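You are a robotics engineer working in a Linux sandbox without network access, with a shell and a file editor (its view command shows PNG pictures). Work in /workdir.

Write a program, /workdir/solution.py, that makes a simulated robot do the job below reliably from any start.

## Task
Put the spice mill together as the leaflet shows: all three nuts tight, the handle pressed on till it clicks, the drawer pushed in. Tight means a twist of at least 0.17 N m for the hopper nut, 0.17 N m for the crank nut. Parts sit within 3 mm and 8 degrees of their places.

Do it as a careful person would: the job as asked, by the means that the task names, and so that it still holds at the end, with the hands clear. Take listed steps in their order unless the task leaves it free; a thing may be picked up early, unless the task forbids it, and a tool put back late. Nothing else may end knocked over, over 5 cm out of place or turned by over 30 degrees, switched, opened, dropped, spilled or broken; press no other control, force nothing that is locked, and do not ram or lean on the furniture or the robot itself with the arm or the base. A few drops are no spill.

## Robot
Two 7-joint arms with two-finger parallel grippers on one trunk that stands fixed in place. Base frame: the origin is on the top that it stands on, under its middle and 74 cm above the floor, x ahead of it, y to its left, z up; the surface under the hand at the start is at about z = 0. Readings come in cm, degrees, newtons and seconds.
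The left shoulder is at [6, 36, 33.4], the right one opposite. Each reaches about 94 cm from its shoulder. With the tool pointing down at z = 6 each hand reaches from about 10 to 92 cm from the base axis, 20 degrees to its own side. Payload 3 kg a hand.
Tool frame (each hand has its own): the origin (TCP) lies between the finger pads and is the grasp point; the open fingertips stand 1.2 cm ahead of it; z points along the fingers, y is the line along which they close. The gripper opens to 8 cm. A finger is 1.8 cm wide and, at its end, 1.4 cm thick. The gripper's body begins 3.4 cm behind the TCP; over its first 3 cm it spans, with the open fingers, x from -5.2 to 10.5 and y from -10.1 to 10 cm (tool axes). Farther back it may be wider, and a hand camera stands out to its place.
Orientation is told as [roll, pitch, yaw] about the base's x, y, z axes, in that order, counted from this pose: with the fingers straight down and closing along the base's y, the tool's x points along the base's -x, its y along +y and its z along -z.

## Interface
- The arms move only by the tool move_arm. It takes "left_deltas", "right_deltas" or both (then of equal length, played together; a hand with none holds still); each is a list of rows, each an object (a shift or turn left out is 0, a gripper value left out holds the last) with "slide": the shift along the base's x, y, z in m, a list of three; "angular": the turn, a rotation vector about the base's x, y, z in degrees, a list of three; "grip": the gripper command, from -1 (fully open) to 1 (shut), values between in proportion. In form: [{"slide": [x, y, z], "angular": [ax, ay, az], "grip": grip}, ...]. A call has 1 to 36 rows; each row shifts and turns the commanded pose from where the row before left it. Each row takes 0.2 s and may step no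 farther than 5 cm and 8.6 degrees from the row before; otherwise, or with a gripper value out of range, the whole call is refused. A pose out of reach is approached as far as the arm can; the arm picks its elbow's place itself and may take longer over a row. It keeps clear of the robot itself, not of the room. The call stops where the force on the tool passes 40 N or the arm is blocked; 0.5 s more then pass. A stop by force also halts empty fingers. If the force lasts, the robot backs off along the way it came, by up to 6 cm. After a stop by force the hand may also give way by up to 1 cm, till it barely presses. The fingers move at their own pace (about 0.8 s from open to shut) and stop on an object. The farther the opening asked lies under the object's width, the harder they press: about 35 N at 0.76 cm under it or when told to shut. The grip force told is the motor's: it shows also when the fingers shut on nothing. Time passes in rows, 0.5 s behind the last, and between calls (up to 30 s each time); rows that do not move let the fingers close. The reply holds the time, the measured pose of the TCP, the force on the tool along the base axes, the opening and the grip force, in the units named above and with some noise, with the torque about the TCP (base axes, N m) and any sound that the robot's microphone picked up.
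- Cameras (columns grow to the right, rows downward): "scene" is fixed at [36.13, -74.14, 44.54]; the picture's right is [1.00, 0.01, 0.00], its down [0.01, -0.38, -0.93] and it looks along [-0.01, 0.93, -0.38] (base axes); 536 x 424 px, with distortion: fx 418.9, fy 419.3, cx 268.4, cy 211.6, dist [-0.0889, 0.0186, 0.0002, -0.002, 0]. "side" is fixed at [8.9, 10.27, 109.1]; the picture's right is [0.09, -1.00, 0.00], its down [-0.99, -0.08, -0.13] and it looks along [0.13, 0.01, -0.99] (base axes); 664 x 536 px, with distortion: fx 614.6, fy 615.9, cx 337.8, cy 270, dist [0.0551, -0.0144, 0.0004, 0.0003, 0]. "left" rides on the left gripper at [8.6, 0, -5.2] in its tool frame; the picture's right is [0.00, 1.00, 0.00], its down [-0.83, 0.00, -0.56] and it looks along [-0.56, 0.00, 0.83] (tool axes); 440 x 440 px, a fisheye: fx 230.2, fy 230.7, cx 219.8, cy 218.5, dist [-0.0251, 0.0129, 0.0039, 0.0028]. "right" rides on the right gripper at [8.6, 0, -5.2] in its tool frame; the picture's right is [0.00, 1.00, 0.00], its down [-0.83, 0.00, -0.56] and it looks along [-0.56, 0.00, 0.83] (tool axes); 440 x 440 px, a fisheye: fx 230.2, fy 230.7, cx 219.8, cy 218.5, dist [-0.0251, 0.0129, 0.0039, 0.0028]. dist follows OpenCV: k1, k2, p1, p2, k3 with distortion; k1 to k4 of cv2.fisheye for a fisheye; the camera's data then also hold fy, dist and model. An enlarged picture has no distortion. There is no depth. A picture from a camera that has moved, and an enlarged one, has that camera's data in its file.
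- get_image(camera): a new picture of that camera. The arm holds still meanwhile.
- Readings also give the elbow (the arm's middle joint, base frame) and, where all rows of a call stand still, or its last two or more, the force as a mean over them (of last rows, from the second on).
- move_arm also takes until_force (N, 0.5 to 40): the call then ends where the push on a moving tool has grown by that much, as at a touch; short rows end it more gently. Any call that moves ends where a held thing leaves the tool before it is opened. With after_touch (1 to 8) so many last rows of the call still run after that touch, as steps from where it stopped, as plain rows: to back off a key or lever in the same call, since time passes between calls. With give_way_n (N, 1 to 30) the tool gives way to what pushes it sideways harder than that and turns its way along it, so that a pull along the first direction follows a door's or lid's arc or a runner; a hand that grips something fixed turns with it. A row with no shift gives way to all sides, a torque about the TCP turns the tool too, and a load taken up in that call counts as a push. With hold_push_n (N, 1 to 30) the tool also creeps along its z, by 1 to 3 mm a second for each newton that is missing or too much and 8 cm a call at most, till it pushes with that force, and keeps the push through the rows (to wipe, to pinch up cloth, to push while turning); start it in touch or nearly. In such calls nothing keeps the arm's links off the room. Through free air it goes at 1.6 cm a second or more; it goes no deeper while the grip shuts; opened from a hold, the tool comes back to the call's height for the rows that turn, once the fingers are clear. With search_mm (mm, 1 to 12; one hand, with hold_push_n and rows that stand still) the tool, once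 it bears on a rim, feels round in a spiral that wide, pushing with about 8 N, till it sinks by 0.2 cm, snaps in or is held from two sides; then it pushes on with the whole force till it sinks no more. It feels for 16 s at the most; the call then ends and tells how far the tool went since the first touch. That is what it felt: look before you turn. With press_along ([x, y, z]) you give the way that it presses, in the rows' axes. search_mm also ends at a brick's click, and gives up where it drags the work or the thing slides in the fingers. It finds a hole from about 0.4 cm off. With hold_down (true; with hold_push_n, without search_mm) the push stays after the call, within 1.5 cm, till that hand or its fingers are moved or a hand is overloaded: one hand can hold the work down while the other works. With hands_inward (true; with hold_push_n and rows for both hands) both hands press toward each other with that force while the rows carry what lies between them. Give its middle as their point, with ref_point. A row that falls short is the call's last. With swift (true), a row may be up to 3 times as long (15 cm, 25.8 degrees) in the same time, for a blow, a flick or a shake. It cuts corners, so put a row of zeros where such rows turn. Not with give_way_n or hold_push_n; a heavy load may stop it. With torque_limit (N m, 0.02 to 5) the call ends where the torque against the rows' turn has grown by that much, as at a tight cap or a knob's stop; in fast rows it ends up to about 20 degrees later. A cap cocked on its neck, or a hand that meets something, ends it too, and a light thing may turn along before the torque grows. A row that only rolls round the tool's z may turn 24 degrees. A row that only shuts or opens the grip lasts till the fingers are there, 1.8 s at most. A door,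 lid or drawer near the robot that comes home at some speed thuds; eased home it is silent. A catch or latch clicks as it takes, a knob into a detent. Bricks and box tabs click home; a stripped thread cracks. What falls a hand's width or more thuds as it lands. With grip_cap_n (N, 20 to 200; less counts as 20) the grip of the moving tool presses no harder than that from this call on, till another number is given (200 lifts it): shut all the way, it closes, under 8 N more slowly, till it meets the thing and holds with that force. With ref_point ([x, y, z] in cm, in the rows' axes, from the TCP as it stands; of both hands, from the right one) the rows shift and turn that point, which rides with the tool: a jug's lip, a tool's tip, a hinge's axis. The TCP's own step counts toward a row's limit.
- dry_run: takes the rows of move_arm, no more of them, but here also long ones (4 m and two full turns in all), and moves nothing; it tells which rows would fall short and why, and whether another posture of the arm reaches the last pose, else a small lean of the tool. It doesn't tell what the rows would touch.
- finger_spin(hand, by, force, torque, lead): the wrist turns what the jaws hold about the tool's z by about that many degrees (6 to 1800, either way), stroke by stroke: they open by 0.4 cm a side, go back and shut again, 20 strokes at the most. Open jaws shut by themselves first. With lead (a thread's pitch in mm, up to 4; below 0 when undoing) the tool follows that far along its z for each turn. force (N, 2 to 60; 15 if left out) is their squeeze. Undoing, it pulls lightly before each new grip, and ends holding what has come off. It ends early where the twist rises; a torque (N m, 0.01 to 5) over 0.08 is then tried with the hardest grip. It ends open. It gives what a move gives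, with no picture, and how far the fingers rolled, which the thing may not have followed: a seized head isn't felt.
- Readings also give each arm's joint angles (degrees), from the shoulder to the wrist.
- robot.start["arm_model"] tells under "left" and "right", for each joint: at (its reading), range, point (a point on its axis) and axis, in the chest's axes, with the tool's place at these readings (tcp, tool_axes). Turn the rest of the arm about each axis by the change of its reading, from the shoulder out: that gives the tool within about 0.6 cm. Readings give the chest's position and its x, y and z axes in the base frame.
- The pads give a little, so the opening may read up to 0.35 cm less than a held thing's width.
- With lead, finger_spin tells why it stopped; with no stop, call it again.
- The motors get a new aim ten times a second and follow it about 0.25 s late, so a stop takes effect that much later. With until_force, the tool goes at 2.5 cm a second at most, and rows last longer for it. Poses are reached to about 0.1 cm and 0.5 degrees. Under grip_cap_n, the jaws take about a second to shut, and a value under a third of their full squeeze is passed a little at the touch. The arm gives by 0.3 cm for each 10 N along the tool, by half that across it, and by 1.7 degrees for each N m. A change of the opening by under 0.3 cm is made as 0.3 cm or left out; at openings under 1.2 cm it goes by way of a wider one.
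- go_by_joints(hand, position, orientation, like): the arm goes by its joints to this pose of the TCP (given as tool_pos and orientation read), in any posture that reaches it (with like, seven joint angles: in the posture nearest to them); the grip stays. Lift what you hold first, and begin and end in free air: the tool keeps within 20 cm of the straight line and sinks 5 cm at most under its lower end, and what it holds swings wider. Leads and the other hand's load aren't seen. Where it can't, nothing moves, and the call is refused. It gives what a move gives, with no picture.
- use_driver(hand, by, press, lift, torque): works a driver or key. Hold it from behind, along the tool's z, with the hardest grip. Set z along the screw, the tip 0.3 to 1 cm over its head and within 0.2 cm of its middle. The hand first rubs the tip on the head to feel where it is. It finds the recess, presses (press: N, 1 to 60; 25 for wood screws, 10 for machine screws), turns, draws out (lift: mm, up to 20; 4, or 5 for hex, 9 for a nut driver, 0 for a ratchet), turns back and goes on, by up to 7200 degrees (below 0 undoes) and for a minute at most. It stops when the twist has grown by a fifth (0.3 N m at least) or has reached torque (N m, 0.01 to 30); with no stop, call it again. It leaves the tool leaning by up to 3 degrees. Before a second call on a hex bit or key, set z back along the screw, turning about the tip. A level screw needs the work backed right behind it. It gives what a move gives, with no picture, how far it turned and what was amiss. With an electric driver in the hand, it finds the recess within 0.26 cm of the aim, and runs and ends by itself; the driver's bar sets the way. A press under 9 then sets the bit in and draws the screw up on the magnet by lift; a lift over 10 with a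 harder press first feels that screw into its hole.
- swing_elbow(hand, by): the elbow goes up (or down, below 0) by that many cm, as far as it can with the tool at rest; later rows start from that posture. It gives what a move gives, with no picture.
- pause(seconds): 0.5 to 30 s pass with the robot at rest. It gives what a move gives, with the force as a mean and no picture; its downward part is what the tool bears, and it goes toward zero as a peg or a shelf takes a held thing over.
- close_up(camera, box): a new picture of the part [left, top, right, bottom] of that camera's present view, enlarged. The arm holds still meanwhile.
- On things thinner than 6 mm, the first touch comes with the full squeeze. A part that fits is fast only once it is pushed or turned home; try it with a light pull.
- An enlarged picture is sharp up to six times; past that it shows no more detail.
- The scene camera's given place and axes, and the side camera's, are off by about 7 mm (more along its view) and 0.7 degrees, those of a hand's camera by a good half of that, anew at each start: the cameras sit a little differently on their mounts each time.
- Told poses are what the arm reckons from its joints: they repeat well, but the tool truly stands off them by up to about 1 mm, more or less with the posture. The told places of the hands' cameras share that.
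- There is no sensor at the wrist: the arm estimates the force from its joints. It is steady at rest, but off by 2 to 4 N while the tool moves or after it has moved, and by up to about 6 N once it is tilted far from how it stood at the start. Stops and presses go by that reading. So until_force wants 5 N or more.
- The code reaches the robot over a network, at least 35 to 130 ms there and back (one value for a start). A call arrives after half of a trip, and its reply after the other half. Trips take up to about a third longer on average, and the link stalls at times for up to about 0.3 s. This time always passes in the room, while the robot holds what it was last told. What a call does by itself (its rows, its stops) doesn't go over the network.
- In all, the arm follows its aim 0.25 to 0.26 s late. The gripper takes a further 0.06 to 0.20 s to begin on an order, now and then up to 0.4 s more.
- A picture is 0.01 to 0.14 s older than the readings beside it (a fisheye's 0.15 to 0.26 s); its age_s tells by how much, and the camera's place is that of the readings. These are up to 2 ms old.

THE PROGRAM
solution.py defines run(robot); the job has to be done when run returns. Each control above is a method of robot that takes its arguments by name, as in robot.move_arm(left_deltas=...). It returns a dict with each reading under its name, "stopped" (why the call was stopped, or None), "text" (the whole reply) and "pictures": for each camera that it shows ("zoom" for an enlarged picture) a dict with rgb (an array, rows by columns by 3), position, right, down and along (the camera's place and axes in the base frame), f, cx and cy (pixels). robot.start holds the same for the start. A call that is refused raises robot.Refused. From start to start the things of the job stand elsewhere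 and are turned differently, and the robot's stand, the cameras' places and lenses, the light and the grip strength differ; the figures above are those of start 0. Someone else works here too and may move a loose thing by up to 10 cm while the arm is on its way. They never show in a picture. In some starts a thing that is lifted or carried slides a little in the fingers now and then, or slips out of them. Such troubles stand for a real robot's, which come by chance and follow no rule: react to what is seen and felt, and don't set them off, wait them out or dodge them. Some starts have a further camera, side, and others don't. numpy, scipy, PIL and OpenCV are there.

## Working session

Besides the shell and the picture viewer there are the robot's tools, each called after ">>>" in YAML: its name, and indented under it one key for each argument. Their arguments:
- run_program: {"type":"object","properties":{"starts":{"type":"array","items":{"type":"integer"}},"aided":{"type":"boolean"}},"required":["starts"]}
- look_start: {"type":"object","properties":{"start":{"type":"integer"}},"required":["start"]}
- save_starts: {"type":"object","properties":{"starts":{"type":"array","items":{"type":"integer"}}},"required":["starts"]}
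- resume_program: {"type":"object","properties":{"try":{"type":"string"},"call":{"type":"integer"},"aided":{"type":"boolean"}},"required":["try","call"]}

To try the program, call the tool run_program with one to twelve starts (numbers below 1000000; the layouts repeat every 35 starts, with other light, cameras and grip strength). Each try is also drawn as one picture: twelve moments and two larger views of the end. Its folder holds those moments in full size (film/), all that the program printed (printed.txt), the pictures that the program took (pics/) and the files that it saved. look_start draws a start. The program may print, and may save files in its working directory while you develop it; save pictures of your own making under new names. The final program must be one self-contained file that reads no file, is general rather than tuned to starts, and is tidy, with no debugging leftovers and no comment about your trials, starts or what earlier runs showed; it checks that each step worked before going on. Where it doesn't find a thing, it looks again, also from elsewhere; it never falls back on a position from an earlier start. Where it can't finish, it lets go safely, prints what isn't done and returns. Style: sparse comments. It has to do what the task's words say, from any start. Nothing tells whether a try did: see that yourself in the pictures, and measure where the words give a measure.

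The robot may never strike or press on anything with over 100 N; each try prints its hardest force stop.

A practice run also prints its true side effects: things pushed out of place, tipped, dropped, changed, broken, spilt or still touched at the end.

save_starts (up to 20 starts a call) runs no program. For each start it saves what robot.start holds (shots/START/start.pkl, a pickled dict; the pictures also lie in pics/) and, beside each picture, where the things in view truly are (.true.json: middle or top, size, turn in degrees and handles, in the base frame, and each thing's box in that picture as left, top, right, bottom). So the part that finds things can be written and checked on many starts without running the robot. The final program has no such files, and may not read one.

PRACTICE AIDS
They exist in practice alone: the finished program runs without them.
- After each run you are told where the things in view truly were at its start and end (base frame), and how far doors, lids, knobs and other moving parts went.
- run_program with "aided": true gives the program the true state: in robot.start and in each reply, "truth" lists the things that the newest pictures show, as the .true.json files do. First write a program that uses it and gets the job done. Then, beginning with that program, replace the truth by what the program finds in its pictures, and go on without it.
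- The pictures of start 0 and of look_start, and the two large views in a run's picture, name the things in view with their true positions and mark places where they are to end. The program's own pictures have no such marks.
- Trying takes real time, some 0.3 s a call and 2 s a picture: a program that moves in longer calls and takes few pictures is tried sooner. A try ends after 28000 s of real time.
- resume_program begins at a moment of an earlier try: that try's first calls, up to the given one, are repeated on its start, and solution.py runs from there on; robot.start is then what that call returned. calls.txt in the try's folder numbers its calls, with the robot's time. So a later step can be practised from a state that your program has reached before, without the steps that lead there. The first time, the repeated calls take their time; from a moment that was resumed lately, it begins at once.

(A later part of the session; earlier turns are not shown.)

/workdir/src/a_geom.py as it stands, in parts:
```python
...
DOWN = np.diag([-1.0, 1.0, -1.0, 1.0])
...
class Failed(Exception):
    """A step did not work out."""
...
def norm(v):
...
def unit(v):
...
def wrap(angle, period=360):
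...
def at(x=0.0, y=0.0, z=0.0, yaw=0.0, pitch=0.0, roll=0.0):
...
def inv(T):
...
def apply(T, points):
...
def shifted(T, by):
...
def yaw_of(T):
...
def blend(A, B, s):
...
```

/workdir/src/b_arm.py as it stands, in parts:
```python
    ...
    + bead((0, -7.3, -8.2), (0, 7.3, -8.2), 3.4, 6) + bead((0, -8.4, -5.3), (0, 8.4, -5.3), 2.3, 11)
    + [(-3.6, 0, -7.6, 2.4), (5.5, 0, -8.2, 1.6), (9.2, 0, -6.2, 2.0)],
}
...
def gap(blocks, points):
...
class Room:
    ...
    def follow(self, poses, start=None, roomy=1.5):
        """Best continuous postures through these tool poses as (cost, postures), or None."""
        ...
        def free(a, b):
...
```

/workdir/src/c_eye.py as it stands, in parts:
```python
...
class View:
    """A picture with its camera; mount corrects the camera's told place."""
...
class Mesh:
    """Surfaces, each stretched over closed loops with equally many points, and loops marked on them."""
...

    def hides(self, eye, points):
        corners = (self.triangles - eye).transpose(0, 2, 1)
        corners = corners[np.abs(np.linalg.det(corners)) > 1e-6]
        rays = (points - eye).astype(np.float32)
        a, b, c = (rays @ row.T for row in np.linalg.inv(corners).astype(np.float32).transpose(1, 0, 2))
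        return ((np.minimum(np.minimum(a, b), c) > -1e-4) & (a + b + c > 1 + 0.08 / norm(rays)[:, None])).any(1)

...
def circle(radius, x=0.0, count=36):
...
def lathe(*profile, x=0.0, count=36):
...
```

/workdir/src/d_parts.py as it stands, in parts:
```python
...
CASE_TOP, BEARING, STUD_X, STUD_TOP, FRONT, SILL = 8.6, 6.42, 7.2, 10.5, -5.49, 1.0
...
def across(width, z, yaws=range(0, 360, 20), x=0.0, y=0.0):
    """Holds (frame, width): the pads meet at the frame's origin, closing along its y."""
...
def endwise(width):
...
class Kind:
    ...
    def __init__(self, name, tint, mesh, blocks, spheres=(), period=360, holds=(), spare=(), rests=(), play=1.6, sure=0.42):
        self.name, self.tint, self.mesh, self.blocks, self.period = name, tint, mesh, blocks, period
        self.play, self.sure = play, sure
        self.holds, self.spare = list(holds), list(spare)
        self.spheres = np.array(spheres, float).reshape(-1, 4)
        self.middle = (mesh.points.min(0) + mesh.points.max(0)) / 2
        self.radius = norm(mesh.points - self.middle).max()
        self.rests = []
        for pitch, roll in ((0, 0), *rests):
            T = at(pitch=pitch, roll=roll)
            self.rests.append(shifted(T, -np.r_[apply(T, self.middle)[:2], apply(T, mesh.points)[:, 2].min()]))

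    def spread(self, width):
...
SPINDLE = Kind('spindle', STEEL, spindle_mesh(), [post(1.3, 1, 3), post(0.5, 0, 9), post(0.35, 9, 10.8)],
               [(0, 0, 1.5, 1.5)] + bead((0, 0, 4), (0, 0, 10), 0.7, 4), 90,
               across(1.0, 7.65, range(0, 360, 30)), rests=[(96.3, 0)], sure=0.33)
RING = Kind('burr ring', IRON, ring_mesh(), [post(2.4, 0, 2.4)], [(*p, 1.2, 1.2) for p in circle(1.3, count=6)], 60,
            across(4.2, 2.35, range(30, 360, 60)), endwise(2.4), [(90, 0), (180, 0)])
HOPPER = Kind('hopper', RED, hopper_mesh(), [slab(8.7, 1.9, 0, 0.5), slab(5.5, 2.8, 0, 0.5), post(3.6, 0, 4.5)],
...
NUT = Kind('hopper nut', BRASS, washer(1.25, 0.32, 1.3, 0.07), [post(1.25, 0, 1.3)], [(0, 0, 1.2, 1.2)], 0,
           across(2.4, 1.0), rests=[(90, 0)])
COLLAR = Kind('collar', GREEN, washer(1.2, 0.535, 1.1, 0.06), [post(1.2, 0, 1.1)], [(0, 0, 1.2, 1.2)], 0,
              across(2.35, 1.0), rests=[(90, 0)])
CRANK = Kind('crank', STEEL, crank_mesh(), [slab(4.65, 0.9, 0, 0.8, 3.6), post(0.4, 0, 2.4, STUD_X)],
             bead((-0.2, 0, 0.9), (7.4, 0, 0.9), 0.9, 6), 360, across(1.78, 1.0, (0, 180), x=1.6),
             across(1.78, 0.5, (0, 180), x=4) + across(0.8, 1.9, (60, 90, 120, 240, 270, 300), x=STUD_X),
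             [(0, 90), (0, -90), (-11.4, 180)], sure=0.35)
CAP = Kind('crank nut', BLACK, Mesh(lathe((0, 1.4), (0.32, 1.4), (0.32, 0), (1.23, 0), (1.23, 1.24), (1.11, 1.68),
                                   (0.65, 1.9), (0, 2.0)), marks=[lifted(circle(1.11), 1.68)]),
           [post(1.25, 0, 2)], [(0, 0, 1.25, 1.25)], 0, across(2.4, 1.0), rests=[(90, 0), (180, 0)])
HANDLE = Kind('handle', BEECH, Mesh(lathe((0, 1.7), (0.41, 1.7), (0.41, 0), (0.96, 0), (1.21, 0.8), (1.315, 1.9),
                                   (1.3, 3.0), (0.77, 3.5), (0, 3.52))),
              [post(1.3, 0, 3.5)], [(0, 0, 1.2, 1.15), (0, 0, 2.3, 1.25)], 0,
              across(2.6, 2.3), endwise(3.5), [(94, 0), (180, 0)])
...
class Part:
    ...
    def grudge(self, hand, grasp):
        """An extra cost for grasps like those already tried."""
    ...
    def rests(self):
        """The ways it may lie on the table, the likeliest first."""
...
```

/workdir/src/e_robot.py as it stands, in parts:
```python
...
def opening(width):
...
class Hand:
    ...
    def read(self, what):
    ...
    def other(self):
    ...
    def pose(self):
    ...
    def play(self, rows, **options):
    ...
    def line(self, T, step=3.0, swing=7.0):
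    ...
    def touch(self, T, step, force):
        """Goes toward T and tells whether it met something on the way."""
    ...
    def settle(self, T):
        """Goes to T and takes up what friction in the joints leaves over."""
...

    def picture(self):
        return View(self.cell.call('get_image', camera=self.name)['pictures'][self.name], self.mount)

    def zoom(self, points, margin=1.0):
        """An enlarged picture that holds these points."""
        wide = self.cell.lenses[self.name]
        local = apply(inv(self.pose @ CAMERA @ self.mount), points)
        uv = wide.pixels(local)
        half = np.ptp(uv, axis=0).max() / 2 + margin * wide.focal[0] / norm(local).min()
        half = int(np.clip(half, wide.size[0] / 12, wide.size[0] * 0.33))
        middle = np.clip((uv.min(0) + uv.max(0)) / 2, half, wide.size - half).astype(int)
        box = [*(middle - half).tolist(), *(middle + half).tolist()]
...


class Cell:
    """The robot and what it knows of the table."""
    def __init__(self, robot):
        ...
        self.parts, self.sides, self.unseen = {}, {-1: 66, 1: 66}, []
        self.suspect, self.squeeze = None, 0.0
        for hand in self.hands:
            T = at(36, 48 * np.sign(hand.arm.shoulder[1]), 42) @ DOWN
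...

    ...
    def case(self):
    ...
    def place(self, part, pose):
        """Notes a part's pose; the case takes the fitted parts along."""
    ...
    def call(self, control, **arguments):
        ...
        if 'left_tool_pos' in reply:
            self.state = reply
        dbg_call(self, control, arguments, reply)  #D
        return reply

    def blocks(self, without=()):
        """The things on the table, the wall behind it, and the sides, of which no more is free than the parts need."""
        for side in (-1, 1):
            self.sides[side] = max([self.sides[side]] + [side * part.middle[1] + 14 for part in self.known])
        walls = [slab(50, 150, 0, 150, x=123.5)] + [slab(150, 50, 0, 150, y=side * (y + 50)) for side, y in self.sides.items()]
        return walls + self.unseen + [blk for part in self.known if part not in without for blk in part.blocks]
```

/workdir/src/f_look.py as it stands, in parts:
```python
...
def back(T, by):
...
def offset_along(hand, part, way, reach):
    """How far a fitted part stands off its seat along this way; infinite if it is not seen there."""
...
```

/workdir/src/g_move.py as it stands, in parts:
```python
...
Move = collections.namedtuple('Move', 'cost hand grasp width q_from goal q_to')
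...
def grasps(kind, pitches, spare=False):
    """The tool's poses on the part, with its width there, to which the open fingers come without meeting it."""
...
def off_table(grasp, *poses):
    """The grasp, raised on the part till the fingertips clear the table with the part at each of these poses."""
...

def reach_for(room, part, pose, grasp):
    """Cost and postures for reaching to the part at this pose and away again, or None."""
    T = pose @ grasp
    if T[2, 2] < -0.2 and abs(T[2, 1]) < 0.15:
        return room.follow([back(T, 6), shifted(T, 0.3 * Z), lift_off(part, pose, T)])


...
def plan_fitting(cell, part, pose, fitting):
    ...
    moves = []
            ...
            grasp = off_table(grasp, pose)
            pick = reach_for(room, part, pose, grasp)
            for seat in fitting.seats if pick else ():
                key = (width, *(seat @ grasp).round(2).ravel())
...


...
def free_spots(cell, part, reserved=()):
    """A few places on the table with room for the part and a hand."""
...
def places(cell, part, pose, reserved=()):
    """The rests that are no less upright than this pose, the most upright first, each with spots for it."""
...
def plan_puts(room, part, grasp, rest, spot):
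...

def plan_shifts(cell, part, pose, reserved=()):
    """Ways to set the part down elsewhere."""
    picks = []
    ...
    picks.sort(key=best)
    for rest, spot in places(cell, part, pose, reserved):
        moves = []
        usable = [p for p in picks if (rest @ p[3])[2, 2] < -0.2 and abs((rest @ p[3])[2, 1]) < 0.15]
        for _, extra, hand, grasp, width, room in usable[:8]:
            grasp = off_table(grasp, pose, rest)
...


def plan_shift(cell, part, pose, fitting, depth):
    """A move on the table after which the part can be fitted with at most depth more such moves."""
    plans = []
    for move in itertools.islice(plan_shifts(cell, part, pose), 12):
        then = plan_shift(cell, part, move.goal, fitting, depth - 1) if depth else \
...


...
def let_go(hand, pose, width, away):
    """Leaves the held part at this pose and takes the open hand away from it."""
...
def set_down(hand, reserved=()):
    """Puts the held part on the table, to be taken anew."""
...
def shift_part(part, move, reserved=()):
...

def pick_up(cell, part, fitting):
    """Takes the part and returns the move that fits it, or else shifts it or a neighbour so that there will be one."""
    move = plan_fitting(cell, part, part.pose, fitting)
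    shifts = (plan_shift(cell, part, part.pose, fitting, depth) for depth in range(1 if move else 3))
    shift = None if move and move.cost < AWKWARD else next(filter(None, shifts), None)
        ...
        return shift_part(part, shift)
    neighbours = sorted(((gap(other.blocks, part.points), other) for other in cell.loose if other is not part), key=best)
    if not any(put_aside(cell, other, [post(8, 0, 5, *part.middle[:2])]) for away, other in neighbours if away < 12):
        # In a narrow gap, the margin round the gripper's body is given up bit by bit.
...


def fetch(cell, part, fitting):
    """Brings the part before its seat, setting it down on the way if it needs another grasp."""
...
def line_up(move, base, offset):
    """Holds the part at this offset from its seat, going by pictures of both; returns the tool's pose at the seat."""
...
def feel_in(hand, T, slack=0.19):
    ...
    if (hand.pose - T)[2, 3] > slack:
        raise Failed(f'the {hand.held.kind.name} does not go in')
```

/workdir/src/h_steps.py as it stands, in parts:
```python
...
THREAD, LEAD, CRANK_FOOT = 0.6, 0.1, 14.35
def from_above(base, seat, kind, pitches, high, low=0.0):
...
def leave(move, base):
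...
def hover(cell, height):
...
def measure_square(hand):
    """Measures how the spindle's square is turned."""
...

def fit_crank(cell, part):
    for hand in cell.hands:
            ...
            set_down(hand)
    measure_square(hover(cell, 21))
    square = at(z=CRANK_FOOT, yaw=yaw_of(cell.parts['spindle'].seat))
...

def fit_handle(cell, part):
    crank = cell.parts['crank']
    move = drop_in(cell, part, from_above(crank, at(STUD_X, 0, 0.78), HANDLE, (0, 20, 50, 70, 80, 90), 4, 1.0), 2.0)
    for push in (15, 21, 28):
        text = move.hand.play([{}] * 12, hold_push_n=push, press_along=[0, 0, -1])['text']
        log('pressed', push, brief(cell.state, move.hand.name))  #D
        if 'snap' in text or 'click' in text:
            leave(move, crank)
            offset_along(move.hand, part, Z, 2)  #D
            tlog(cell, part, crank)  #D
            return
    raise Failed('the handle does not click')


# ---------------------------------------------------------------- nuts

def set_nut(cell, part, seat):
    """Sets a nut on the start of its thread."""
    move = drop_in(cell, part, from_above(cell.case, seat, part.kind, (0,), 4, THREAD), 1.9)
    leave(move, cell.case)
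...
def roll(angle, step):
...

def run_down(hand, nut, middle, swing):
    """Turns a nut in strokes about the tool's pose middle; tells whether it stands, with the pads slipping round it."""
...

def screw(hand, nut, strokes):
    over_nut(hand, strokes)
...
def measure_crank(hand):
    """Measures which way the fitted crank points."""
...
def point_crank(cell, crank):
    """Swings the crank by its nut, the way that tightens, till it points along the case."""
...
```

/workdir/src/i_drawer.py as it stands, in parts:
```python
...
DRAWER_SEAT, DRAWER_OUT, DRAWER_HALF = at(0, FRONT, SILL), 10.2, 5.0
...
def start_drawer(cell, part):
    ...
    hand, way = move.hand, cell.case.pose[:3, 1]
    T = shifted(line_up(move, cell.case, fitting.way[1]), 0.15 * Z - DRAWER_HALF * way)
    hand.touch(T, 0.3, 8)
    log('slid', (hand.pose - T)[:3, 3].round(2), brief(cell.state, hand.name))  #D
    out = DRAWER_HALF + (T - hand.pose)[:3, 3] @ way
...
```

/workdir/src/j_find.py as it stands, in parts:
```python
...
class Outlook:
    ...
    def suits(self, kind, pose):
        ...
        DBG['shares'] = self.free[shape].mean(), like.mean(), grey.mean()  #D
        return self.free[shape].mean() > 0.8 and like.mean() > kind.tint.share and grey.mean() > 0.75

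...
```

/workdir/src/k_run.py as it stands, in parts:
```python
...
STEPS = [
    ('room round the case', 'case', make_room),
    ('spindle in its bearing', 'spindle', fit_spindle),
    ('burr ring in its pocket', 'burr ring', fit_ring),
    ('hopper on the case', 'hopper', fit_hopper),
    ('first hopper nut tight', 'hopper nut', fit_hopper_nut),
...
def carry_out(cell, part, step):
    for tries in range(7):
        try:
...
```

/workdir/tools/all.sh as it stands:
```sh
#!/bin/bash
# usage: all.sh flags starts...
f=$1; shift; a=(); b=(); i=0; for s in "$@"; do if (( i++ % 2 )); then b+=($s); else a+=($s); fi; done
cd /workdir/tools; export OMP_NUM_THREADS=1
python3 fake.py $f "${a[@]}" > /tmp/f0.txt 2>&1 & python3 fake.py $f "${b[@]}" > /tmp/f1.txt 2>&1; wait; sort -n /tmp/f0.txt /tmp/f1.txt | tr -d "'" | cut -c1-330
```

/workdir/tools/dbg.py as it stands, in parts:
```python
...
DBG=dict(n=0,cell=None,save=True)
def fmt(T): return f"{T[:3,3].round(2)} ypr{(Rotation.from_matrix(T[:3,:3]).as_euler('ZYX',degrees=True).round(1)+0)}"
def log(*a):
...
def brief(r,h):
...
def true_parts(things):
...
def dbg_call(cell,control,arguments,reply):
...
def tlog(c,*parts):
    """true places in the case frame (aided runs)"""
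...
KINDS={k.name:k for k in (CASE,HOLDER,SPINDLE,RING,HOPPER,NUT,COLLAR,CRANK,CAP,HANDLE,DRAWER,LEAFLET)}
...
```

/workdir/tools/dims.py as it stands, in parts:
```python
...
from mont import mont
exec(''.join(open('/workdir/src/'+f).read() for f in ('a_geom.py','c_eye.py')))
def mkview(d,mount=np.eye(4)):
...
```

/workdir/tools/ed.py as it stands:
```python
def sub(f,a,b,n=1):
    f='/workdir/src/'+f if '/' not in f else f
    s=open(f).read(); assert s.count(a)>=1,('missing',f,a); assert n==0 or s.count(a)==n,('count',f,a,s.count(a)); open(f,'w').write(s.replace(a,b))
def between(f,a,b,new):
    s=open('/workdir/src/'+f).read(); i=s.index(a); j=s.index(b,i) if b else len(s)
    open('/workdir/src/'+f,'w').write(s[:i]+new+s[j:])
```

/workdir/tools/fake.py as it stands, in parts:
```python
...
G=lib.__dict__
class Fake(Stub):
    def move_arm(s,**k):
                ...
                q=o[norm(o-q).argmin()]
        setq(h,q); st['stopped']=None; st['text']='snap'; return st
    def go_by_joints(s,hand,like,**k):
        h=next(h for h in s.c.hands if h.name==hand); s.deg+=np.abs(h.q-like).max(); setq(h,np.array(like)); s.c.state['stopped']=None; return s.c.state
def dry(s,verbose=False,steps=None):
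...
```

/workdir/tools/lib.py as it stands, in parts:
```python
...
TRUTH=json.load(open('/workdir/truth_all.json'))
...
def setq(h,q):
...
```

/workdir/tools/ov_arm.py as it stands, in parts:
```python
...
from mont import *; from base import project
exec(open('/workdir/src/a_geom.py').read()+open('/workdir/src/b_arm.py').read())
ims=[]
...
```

```bash
cd /workdir/tools && python3 - <<'E'
from ed import *
sub('d_parts.py',"""            self.rests.append(shifted(T, -np.r_[apply(T, self.middle)[:2], apply(T, mesh.points)[:, 2].min()]))
""","""            foot = apply(T, mesh.points)[:, 2].min() if pitch or roll else 0
            self.rests.append(shifted(T, -np.r_[apply(T, self.middle)[:2], foot]))
""")
sub('b_arm.py',"+ [(-3.6, 0, -7.6, 2.4), (5.5,","+ [(-4.0, 0, -5.3, 1.7), (-3.0, 0, -7.8, 2.4), (5.5,")
sub('e_robot.py',"""    def picture(self):
        return View(self.cell.call('get_image', camera=self.name)['pictures'][self.name], self.mount)
""","""    def picture(self):
        self.cell.come_to_rest()
        return View(self.cell.call('get_image', camera=self.name)['pictures'][self.name], self.mount)
""")
sub('e_robot.py',"""        wide = self.cell.lenses[self.name]
        local""","""        self.cell.come_to_rest()
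        wide = self.cell.lenses[self.name]
        local""")
sub('e_robot.py',"""        self.suspect, self.squeeze = None, 0.0
""","""        self.suspect, self.squeeze, self.moving, self.clicks = None, 0.0, False, 0
""")
sub('e_robot.py',"""            self.state = reply
        dbg_call(self, control, arguments, reply)  #D
        return reply
""","""            self.state = reply
        self.moving = control in ('move_arm', 'go_by_joints')
        self.clicks += any('heard' in line and ('snap' in line or 'click' in line) for line in reply['text'].splitlines())
        dbg_call(self, control, arguments, reply)  #D
        return reply

    def come_to_rest(self):
        \"\"\"Pictures are older than the readings beside them, so the arm has to have stood still for a moment.\"\"\"
        if self.moving:
            self.call('pause', seconds=0.5)
""")
sub('j_find.py',"self.free[shape].mean() > 0.8 and","self.free[shape].mean() > 0.55 and")
sub('d_parts.py',"""             across(1.78, 0.5, (0, 180), x=4) + across(0.8, 1.9, (60, 90, 120, 240, 270, 300), x=STUD_X),
""","""             across(1.78, 0.5, (0, 180), x=4) + [(at(4, 0, 0.39, roll=roll), 0.78) for roll in (90, -90)],
""")
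sub('d_parts.py',"""Mesh(lathe((0, 1.7), (0.41, 1.7), (0.41, 0), (0.96, 0), (1.21, 0.8), (1.315, 1.9),
                                   (1.3, 3.0), (0.77, 3.5), (0, 3.52))),""","""Mesh(lathe((0, 1.7), (0.41, 1.7), (0.41, 0), (0.95, 0), (1.19, 0.8), (1.295, 1.9),
                                   (1.28, 2.97), (0.76, 3.47), (0, 3.49))),""")
sub('g_move.py',"""        raise Failed(f'the {hand.held.kind.name} does not go in')
""","""        raise Failed(f'the {hand.held.kind.name} does not go in')


def peck_in(hand, T, way, aside, slack):
    \"\"\"Advances the held part this way till the tool is at T; where it meets a rim, it backs off and tries beside.\"\"\"
    for x, y in [(0, 0), *circle(0.22, count=6), (0, 0), *circle(0.42, count=8)]:
        goal = shifted(T, x * aside + y * np.cross(way, aside))
        hand.settle(shifted(goal, ((hand.pose - T)[:3, 3] @ way) * way))
        hand.touch(shifted(goal, 0.15 * way), 0.15, 6)
        log('pecked', round(x, 2), round(y, 2), (hand.pose - T)[:3, 3].round(2), brief(hand.cell.state, hand.name))  #D
        if (T - hand.pose)[:3, 3] @ way < slack:
            return goal
        hand.line(shifted(hand.pose, -0.5 * way))
    raise Failed(f'the {hand.held.kind.name} does not go in')
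""")
between('h_steps.py',"def fit_crank(cell, part):","    measure_square(hover",'''def empty_hands(cell):
    for hand in cell.hands:
        if hand.held:
            set_down(hand)


def fit_crank(cell, part):
    empty_hands(cell)
''')
between('h_steps.py',"def fit_handle(cell, part):","\n\n# ---------------------------------------------------------------- nuts",'''def fit_handle(cell, part):
    crank = cell.parts['crank']
    if part.tried and abs(measure_crank(hover(cell, 22))) > 15:
        empty_hands(cell)
        point_crank(cell, crank)
    move = fetch(cell, part, from_above(crank, at(STUD_X, 0, 0.78), HANDLE, (0, 20, 50, 70, 80, 90), 4, 1.0))
    hand, clicks = move.hand, cell.clicks
    T = line_up(move, crank, (0, 0, 2.0))
    peck_in(hand, shifted(T, 0.7 * Z), -Z, X, 0.35)
    for push in (15, 21, 28):
        if cell.clicks == clicks and (hand.pose - T)[2, 3] > -1:
            hand.play([{}] * 12, hold_push_n=push, press_along=[0, 0, -1])
            log('pressed', push, round((hand.pose - T)[2, 3], 2), brief(cell.state, hand.name))  #D
    if cell.clicks == clicks:
        raise Failed('the handle does not click')
    leave(move, crank)
    offset_along(hand, part, Z, 2)  #D
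    tlog(cell, part, crank)  #D
''')
between('h_steps.py',"def run_down(hand","def screw(",'''def run_down(hand, nut, centre, swing):
    """Turns a nut in strokes about the tool's pose centre; tells whether it stands, with the pads slipping round it."""

    def rolled():
        return swing - wrap(yaw_of(hand.pose) - yaw_of(centre))

    def stroke(grip, angle, step, **options):
        if rolled() > 5:
            hand.play([{'grip': opening(3.4)}] + roll(rolled(), 22))
        rows = hand.rows(blend(hand.pose, middle @ at(yaw=-swing), 0.7))
        return hand.play(rows + [{'grip': grip}] + roll(-angle, step), **options)

    def twists(grip):
        stroke(grip, 5, 5)
        felt = [hand.read('moment')[2]]
        widths = [hand.width]  #D
        while rolled() < min(2 * swing, 60) - 3 and hand.width > 1.8:
            felt.append(hand.play(roll(-5, 5))[f'{hand.name}_moment'][2])
            widths.append(hand.width)  #D
        log('twists', np.round(felt, 2), np.mean(felt).round(2), widths)  #D
        return np.clip(felt, np.median(felt) - 0.12, np.median(felt) + 0.12).mean()

    # The twist reads noisily and the crank nut's joint is soft, so it has to be felt over several strokes.
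    middle, firm = centre, 0
    for _ in range(14):
        while nut.to_turn > -20:
            stroke(1, min(2 * swing, nut.to_turn + 30), 15, torque_limit=0.7)
            nut.to_turn -= max(rolled() - 3, 10)
            log('stroke', round(nut.to_turn), brief(hand.cell.state, hand.name))  #D
            if hand.width < 1.8:
                return False
            middle = shifted(centre, 0.5 * (hand.pose - centre)[:3, 3] * (1, 1, 0))
        idle = twists(opening(3.4))
        twist = twists(1) - idle
        firm = firm + 1 if twist > 0.09 else max(firm - 1, 0)
        if hand.width < 1.8 or firm == (3 if nut.kind is CAP else 2):
            return hand.width > 1.8
        nut.to_turn = 60 if twist < 0.06 else 20
    return False


''')
between('i_drawer.py',"    T = shifted(line_up(move, cell.case","    log('slid'",'''    home = shifted(line_up(move, cell.case, fitting.way[1]), 0.15 * Z)
    started = peck_in(hand, shifted(home, (2 - DRAWER_OUT) * way), way, cell.case.pose[:3, 0], 0.4)
    T = shifted(started, (DRAWER_OUT - 2 - DRAWER_HALF) * way)
    hand.touch(T, 0.3, 8)
''')
sub('g_move.py',"""def pick_up(cell, part, fitting):""",'''def tip_over(cell, part):
    """Leans a tumbled part toward upright and lets it fall that way; tells whether there was a way."""
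    moves = []
    for hand, (grasp, width), lean in itertools.product(cell.hands, grasps(part.kind, range(0, 360, 10), True), (-40, 40)):
        grasp = off_table(grasp, part.pose)
        T = part.pose @ grasp
        if T[2, 2] < -0.9:
            room = hand.room(part.kind.spread(width), (part,), alone=True)
            leant = shifted(T @ at(roll=lean), (4.2 - T[2, 3]) * Z)
            leant = shifted(leant, max(0, 0.3 - apply(leant @ inv(grasp), part.mesh.points)[:, 2].min()) * Z)
            plan = room.follow([back(T, 6), shifted(T, 0.3 * Z), shifted(T, 6 * Z), shifted(leant, 4 * Z), leant, back(leant, 6)])
            if plan:
                goal = leant @ inv(grasp)
                moves.append(Move(plan[0] - 10 * goal[2, 2] + part.grudge(hand, grasp), hand, grasp, width, plan[1][0], goal, None))
    if moves:
        move = min(moves, key=best)
        log('tip', part.kind.name, move.hand.name, fmt(move.goal))  #D
        take(part, move)
        leant = move.goal @ move.grasp
        move.hand.line(shifted(leant, 4 * Z))
        move.hand.touch(leant, 0.5, 10)
        let_go(move.hand, move.goal, move.width + 3, back(leant, 6))
        raise Failed(f'the {part.kind.name} had to be tipped over')


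def pick_up(cell, part, fitting):''')
sub('g_move.py','''    """Leans a tumbled part toward upright and lets it fall that way; tells whether there was a way."""''','''    """Leans a tumbled part toward upright and lets it fall that way, if a hand can."""''')
sub('g_move.py',"""    neighbours = sorted(""","""    if part.tumbled and part.pose[2, 2] < 0.9:
        tip_over(cell, part)
    neighbours = sorted(""")
E
cat > t_r.py <<'E'
"""plans for tumbled parts"""
from fake import *
import fake
def go(s,name,ri,yaw):
    r=Fake(s); r.hold=0; r.deg=0; r.notes=[]; c=Cell(r); r.c=c; c.state=dict(c.state); c.parts=true_parts(TRUTH[str(s)])
    for h in c.hands: setq(h,h.home)
    DBG['save']=False; out=[]
    def lg(*a):
        if a[0] in('shift','tip','fit plan','squeeze'): out.append(a[0]+(':'+a[1] if a[0]=='shift' and a[1]!=name else ''))
    take0=G.setdefault('take0',G['take'])
    def take(p,m):
        r.hold=m.width
        try: take0(p,m)
        finally: r.hold=0
    G.update(log=lg,take=take,sight=lambda *a:1,inspect=lambda h:1,offset_along=lambda *a:0,watch=lambda c:0,measure_square=lambda h:0,measure_crank=lambda h:0,run_down=lambda *a:1,brief=lambda *a:'',dbg_call=lambda *a:0)
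    p=c.parts[name]; p.pose=at(*p.middle[:2],0,yaw)@p.kind.rests[ri]; p.tumbled=True
    for title,n,step in STEPS:
        if n==name: break
    if name=='crank': c.parts['spindle'].seat=at(z=5.47); c.place(c.case,c.case.pose)
    if name=='handle': c.parts['crank'].seat=at(z=CRANK_FOOT); c.place(c.case,c.case.pose)
    t=time.time()
    try: (step if name!='crank nut' else lambda c,p:set_nut(c,p,at(z=15.15)))(c,p); res='ok'
    except Failed as e: res=str(e)
    print(s,name,ri,yaw,res,out,f'{time.time()-t:.0f}s',flush=True)
s=int(sys.argv[1])
for name in ('spindle','burr ring','hopper','hopper nut','collar','crank','crank nut','handle','drawer'):
    for ri in range(1,len(KINDS[name].rests)): go(s,name,ri,int(sys.argv[2]))
E
export OMP_NUM_THREADS=1; (python3 t_r.py 20 20 > /tmp/a.txt 2>&1 & python3 t_r.py 13 130 > /tmp/b.txt 2>&1; wait); cat /tmp/a.txt /tmp/b.txt | tr -d "'"
```

```text
Still running in the background as job /tmp/bash_jobs.1000/c713d5a12921 (pid 8085).
```

```bash
cat /tmp/a.txt /tmp/b.txt | tr -d "'"
```

```text
20 spindle 1 20 no way to take the spindle [shift:collar, shift:hopper, squeeze, squeeze, squeeze] 20s
20 burr ring 1 20 the burr ring had to be tipped over [tip] 333s
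13 spindle 1 130 no way to take the spindle [shift:hopper, shift:burr ring, squeeze, squeeze, squeeze] 16s
```

```bash
kill -- -$(cat /tmp/bash_jobs.1000/c713d5a12921/pid); cd /workdir/tools && python3 - <<'E'
from ed import *
sub('d_parts.py',"range(30, 360, 60)), endwise(2.4), [(90, 0), (180, 0)])","range(30, 360, 60)), across(4.8, 1.2, range(0, 360, 60)) + endwise(2.4),\n            [(90, 0), (180, 0)])")
sub('g_move.py',"itertools.islice(plan_shifts(cell, part, pose), 12):","itertools.islice(plan_shifts(cell, part, pose), (12, 4, 2)[depth]):")
sub('/workdir/tools/t_r.py',"p.pose=at(*p.middle[:2],0,yaw)@p.kind.rests[ri]","p.pose=at(*(next(free_spots(c,p)) if name=='spindle' else p.middle)[:2],0,yaw)@p.kind.rests[ri]")
E
export OMP_NUM_THREADS=1; (timeout 560 python3 t_r.py 20 20 > /tmp/a.txt 2>&1 & timeout 560 python3 t_r.py 13 130 > /tmp/b.txt 2>&1; wait); cat /tmp/a.txt /tmp/b.txt | tr -d "'"
```

```text
20 spindle 1 20 ok [shift, fit plan] 6s
20 burr ring 1 20 the burr ring had to be tipped over [tip] 62s
20 burr ring 2 20 ok [shift, shift, fit plan] 15s
20 hopper 1 20 the hopper had to be tipped over [tip] 1s
20 hopper 2 20 no way to take the hopper [squeeze, squeeze, squeeze] 0s
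20 hopper nut 1 20 the hopper nut had to be tipped over [tip] 73s
20 collar 1 20 the collar had to be tipped over [tip] 83s
20 crank 1 20 no way to take the crank [shift:handle, shift:crank nut, shift:drawer, squeeze, squeeze, squeeze] 196s
13 spindle 1 130 ok [fit plan] 0s
13 burr ring 1 130 ok [shift, shift, fit plan] 12s
13 burr ring 2 130 the burr ring had to be tipped over [tip] 61s
13 hopper 1 130 the hopper had to be tipped over [tip] 1s
13 hopper 2 130 no way to bring the hopper to its place [shift:spindle, shift:spindle, shift:spindle, shift:spindle, shift:spindle, shift:spindle, shift:spindle, shift:spindle] 14s
13 hopper nut 1 130 no way to take the hopper nut [shift:collar, shift:crank nut, squeeze, squeeze, squeeze] 20s
13 collar 1 130 no way to take the collar [shift:burr ring, shift:hopper nut, squeeze, squeeze, squeeze] 240s
13 crank 1 130 the crank had to be tipped over [shift:hopper nut, shift:drawer, tip] 84s
13 crank 2 130 the crank had to be tipped over [tip] 31s
13 crank 3 130 the crank had to be tipped over [tip] 34s
```

```bash
cd /workdir/tools && python3 - <<'E'
from ed import *
between('g_move.py',"def tip_over(cell, part):","def pick_up(",'''def tip_over(cell, part):
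    """Lets a tumbled part go in a lean from which it falls nearer to upright, if a hand can."""
    options = []
    for cost, _, hand, grasp, width, room in plan_picks(cell, part, part.pose):
        grasp = off_table(grasp, part.pose)
        for height, pitch, roll in ((1.8, 50, 0), (1.8, -25, 0), (4.2, 0, 40), (4.2, 0, -40)):
            leant = at(z=height, pitch=pitch, roll=roll) @ DOWN @ inv(grasp)
            leant = shifted(leant, max(0, 0.2 - apply(leant, part.mesh.points)[:, 2].min()) * Z - leant[:3, 3] * (1, 1, 0))
            lands = part.mesh.toppled(leant[2, :3])[2]
            if lands > part.pose[2, 2] + 0.4:
                options.append((cost / 10 - 2 * round(lands) - leant[2, 2], hand, grasp, width, room, leant))
    for (_, hand, grasp, width, room, leant), spot in itertools.product(sorted(options, key=best)[:8], free_spots(cell, part)):
        puts = list(plan_puts(room, part, grasp, leant, spot))
        if puts:
            cost, goal, q = min(puts, key=best)
            log('tip', part.kind.name, hand.name, fmt(goal))  #D
            shift_part(part, Move(cost, hand, grasp, width, reach_for(room, part, part.pose, grasp)[1][0], goal, q))
            raise Failed(f'the {part.kind.name} had to be tipped over')


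''')
sub('g_move.py',"""    if part.tumbled and part.pose[2, 2] < 0.9:
        tip_over(cell, part)
""","")
sub('g_move.py',"""    shifts = (plan_shift(""","""    if not move and part.pose[2, 2] < min(part.rests[0][2, 2] - 0.4, 0.6):
        tip_over(cell, part)
    shifts = (plan_shift(""")
between('g_move.py',"def plan_shifts(cell","    for rest, spot in places(cell, part, pose",'''def plan_picks(cell, part, pose):
    """Ways to take the part by any of its holds, as (cost, the grasp's share of it, hand, grasp, width, room)."""
    picks = []
    for hand, (grasp, width) in itertools.product(cell.hands, grasps(part.kind, range(0, 360, 10), True)):
        if level(pose @ grasp):
            room = hand.room(part.kind.spread(width), (part,), alone=True)
            pick = reach_for(room, part, pose, off_table(grasp, pose))
            if pick:
                extra = 1 + (pose @ grasp)[2, 2] + part.grudge(hand, grasp)
                picks.append((pick[0] + extra, extra, hand, grasp, width, room))
    return sorted(picks, key=best)


def plan_shifts(cell, part, pose, reserved=()):
    """Ways to set the part down elsewhere."""
    picks = plan_picks(cell, part, pose)
''')
sub('g_move.py',"""        usable = [p for p in picks if (rest @ p[3])[2, 2] < -0.2 and abs((rest @ p[3])[2, 1]) < 0.15]
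""","""        usable = [pick for pick in picks if level(rest @ pick[3])]
""")
sub('g_move.py',"""def reach_for(room, part, pose, grasp):""",'''def level(T):
    """Whether the tool at T points downward, with both fingers equally high."""
    return T[2, 2] < -0.2 and abs(T[2, 1]) < 0.15


def reach_for(room, part, pose, grasp):''')
sub('g_move.py',"    if T[2, 2] < -0.2 and abs(T[2, 1]) < 0.15:\n        return room.follow","    if T[2, 2] < -0.2:\n        return room.follow")
sub('g_move.py',"            pick = reach_for(room, part, pose, grasp)\n            for seat in","            pick = level(pose @ grasp) and reach_for(room, part, pose, grasp)\n            for seat in")
sub('c_eye.py',"""    def hides(self, eye, points):""",'''    def toppled(self, up):
        """The direction in the mesh that is up once it has fallen to rest from standing with this one up."""
        a, b, c = self.triangles.transpose(1, 0, 2)
        arms = np.average((a + b + c) / 3, 0, norm(np.cross(b - a, c - a))) - self.points
        for _ in range(50):
            arm = arms[(arms @ up).argmax()]
            up = unit(up - 0.06 * unit(arm - (arm @ up) * up))
        return up

    def hides(self, eye, points):''')
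sub('k_run.py',"for tries in range(7):","for tries in range(9):")
E
export OMP_NUM_THREADS=1; (timeout 560 python3 t_r.py 20 20 > /tmp/a.txt 2>&1 & timeout 560 python3 t_r.py 13 130 > /tmp/b.txt 2>&1; wait); cat /tmp/a.txt /tmp/b.txt | tr -d "'" | sed 's/the .* had to be tipped over//'
```

```text
20 spindle 1 20 ok [shift, fit plan] 6s
20 burr ring 1 20  [tip, shift] 1s
20 burr ring 2 20  [tip, shift] 2s
20 hopper 1 20 no way to take the hopper [squeeze, squeeze, squeeze] 0s
20 hopper 2 20 no way to take the hopper [squeeze, squeeze, squeeze] 0s
20 hopper nut 1 20  [tip, shift] 1s
20 collar 1 20  [tip, shift] 1s
20 crank 1 20  [tip, shift] 0s
20 crank 2 20  [tip, shift] 0s
20 crank 3 20  [tip, shift] 1s
20 crank nut 1 20  [tip, shift] 1s
20 crank nut 2 20  [tip, shift] 3s
20 handle 1 20 the handle does not click [fit plan] 6s
20 handle 2 20  [tip, shift] 3s
20 drawer 1 20  [tip, shift] 0s
20 drawer 2 20 no way to bring the drawer to its place [shift:crank, shift:crank nut, shift:crank, shift:crank, shift:crank, shift:crank, shift:crank, shift:crank] 17s
20 drawer 3 20 no way to bring the drawer to its place [shift:crank, shift:crank nut, shift:crank, shift:crank, shift:crank, shift:crank, shift:crank, shift:crank] 167s
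13 spindle 1 130 ok [fit plan] 0s
13 burr ring 1 130  [tip, shift] 1s
13 burr ring 2 130  [tip, shift] 2s
13 hopper 1 130 no way to bring the hopper to its place [shift:spindle, shift:spindle, shift:spindle, shift:spindle, shift:spindle, shift:spindle, shift:spindle, shift:spindle] 16s
13 hopper 2 130 no way to bring the hopper to its place [shift:spindle, shift:spindle, shift:spindle, shift:spindle, shift:spindle, shift:spindle, shift:spindle, shift:spindle] 16s
13 hopper nut 1 130 no way to take the hopper nut [shift:collar, shift:crank nut, squeeze, squeeze, squeeze] 18s
13 collar 1 130 no way to take the collar [shift:burr ring, shift:hopper nut, squeeze, squeeze, squeeze] 220s
13 crank 1 130  [tip, shift] 0s
13 crank 2 130  [tip, shift] 1s
13 crank 3 130  [tip, shift] 1s
13 crank nut 1 130  [shift:handle, shift:hopper nut, shift:drawer, squeeze, squeeze, shift, tip, shift] 22s
13 crank nut 2 130  [tip, shift] 3s
13 handle 1 130 the handle does not click [fit plan] 0s
13 handle 2 130  [tip, shift] 3s
13 drawer 1 130  [tip, shift] 0s
13 drawer 2 130  [tip, shift] 0s
13 drawer 3 130  [tip, shift] 0s
```

```bash
cd /workdir/tools && python3 - <<'E'
from ed import *
sub('g_move.py',"(4.2, 0, 40), (4.2, 0, -40)","(4.7, 0, 45), (4.7, 0, -45)")
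sub('g_move.py',"""    for (_, hand, grasp, width, room, leant), spot in itertools.product(sorted(options, key=best)[:8], free_spots(cell, part)):""","""    spots = [*free_spots(cell, part), part.middle * (1, 1, 0)]
    for (_, hand, grasp, width, room, leant), spot in itertools.product(sorted(options, key=best)[:8], spots):""")
sub('g_move.py',"""    neighbours = sorted(((gap(other.blocks, part.points), other) for other in cell.loose if other is not part), key=best)
""","""    movable = [other for other in cell.loose if other is not part and other.kind is not SPINDLE and len(other.tried) < 2]
    neighbours = sorted(((gap(other.blocks, part.points), other) for other in movable), key=best)
""")
sub('d_parts.py',"across(2.4, 1.0), rests=[(90, 0)])","across(2.4, 1.0), endwise(1.3), [(90, 0)])")
sub('d_parts.py',"across(2.35, 1.0), rests=[(90, 0)])","across(2.35, 1.0), endwise(1.1), [(90, 0)])")
sub('d_parts.py',"across(2.4, 1.0), rests=[(90, 0), (180, 0)])","across(2.4, 1.0), endwise(2.0), [(90, 0), (180, 0)])")
sub('/workdir/tools/fake.py',"st['text']='snap'; return st","st['text']='heard: snap' if 'hold_push_n' in k else ''; return st")
sub('/workdir/tools/fake.py',"s.c.state['stopped']=None; return s.c.state","s.c.state['stopped']=None; s.c.state['text']=''; return s.c.state")
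E
cd .. ; (tools/all.sh -x $(seq 0 34) > /tmp/all.txt 2>&1 &) ; python3 tools/build.py
```

```text
2465 lines
```

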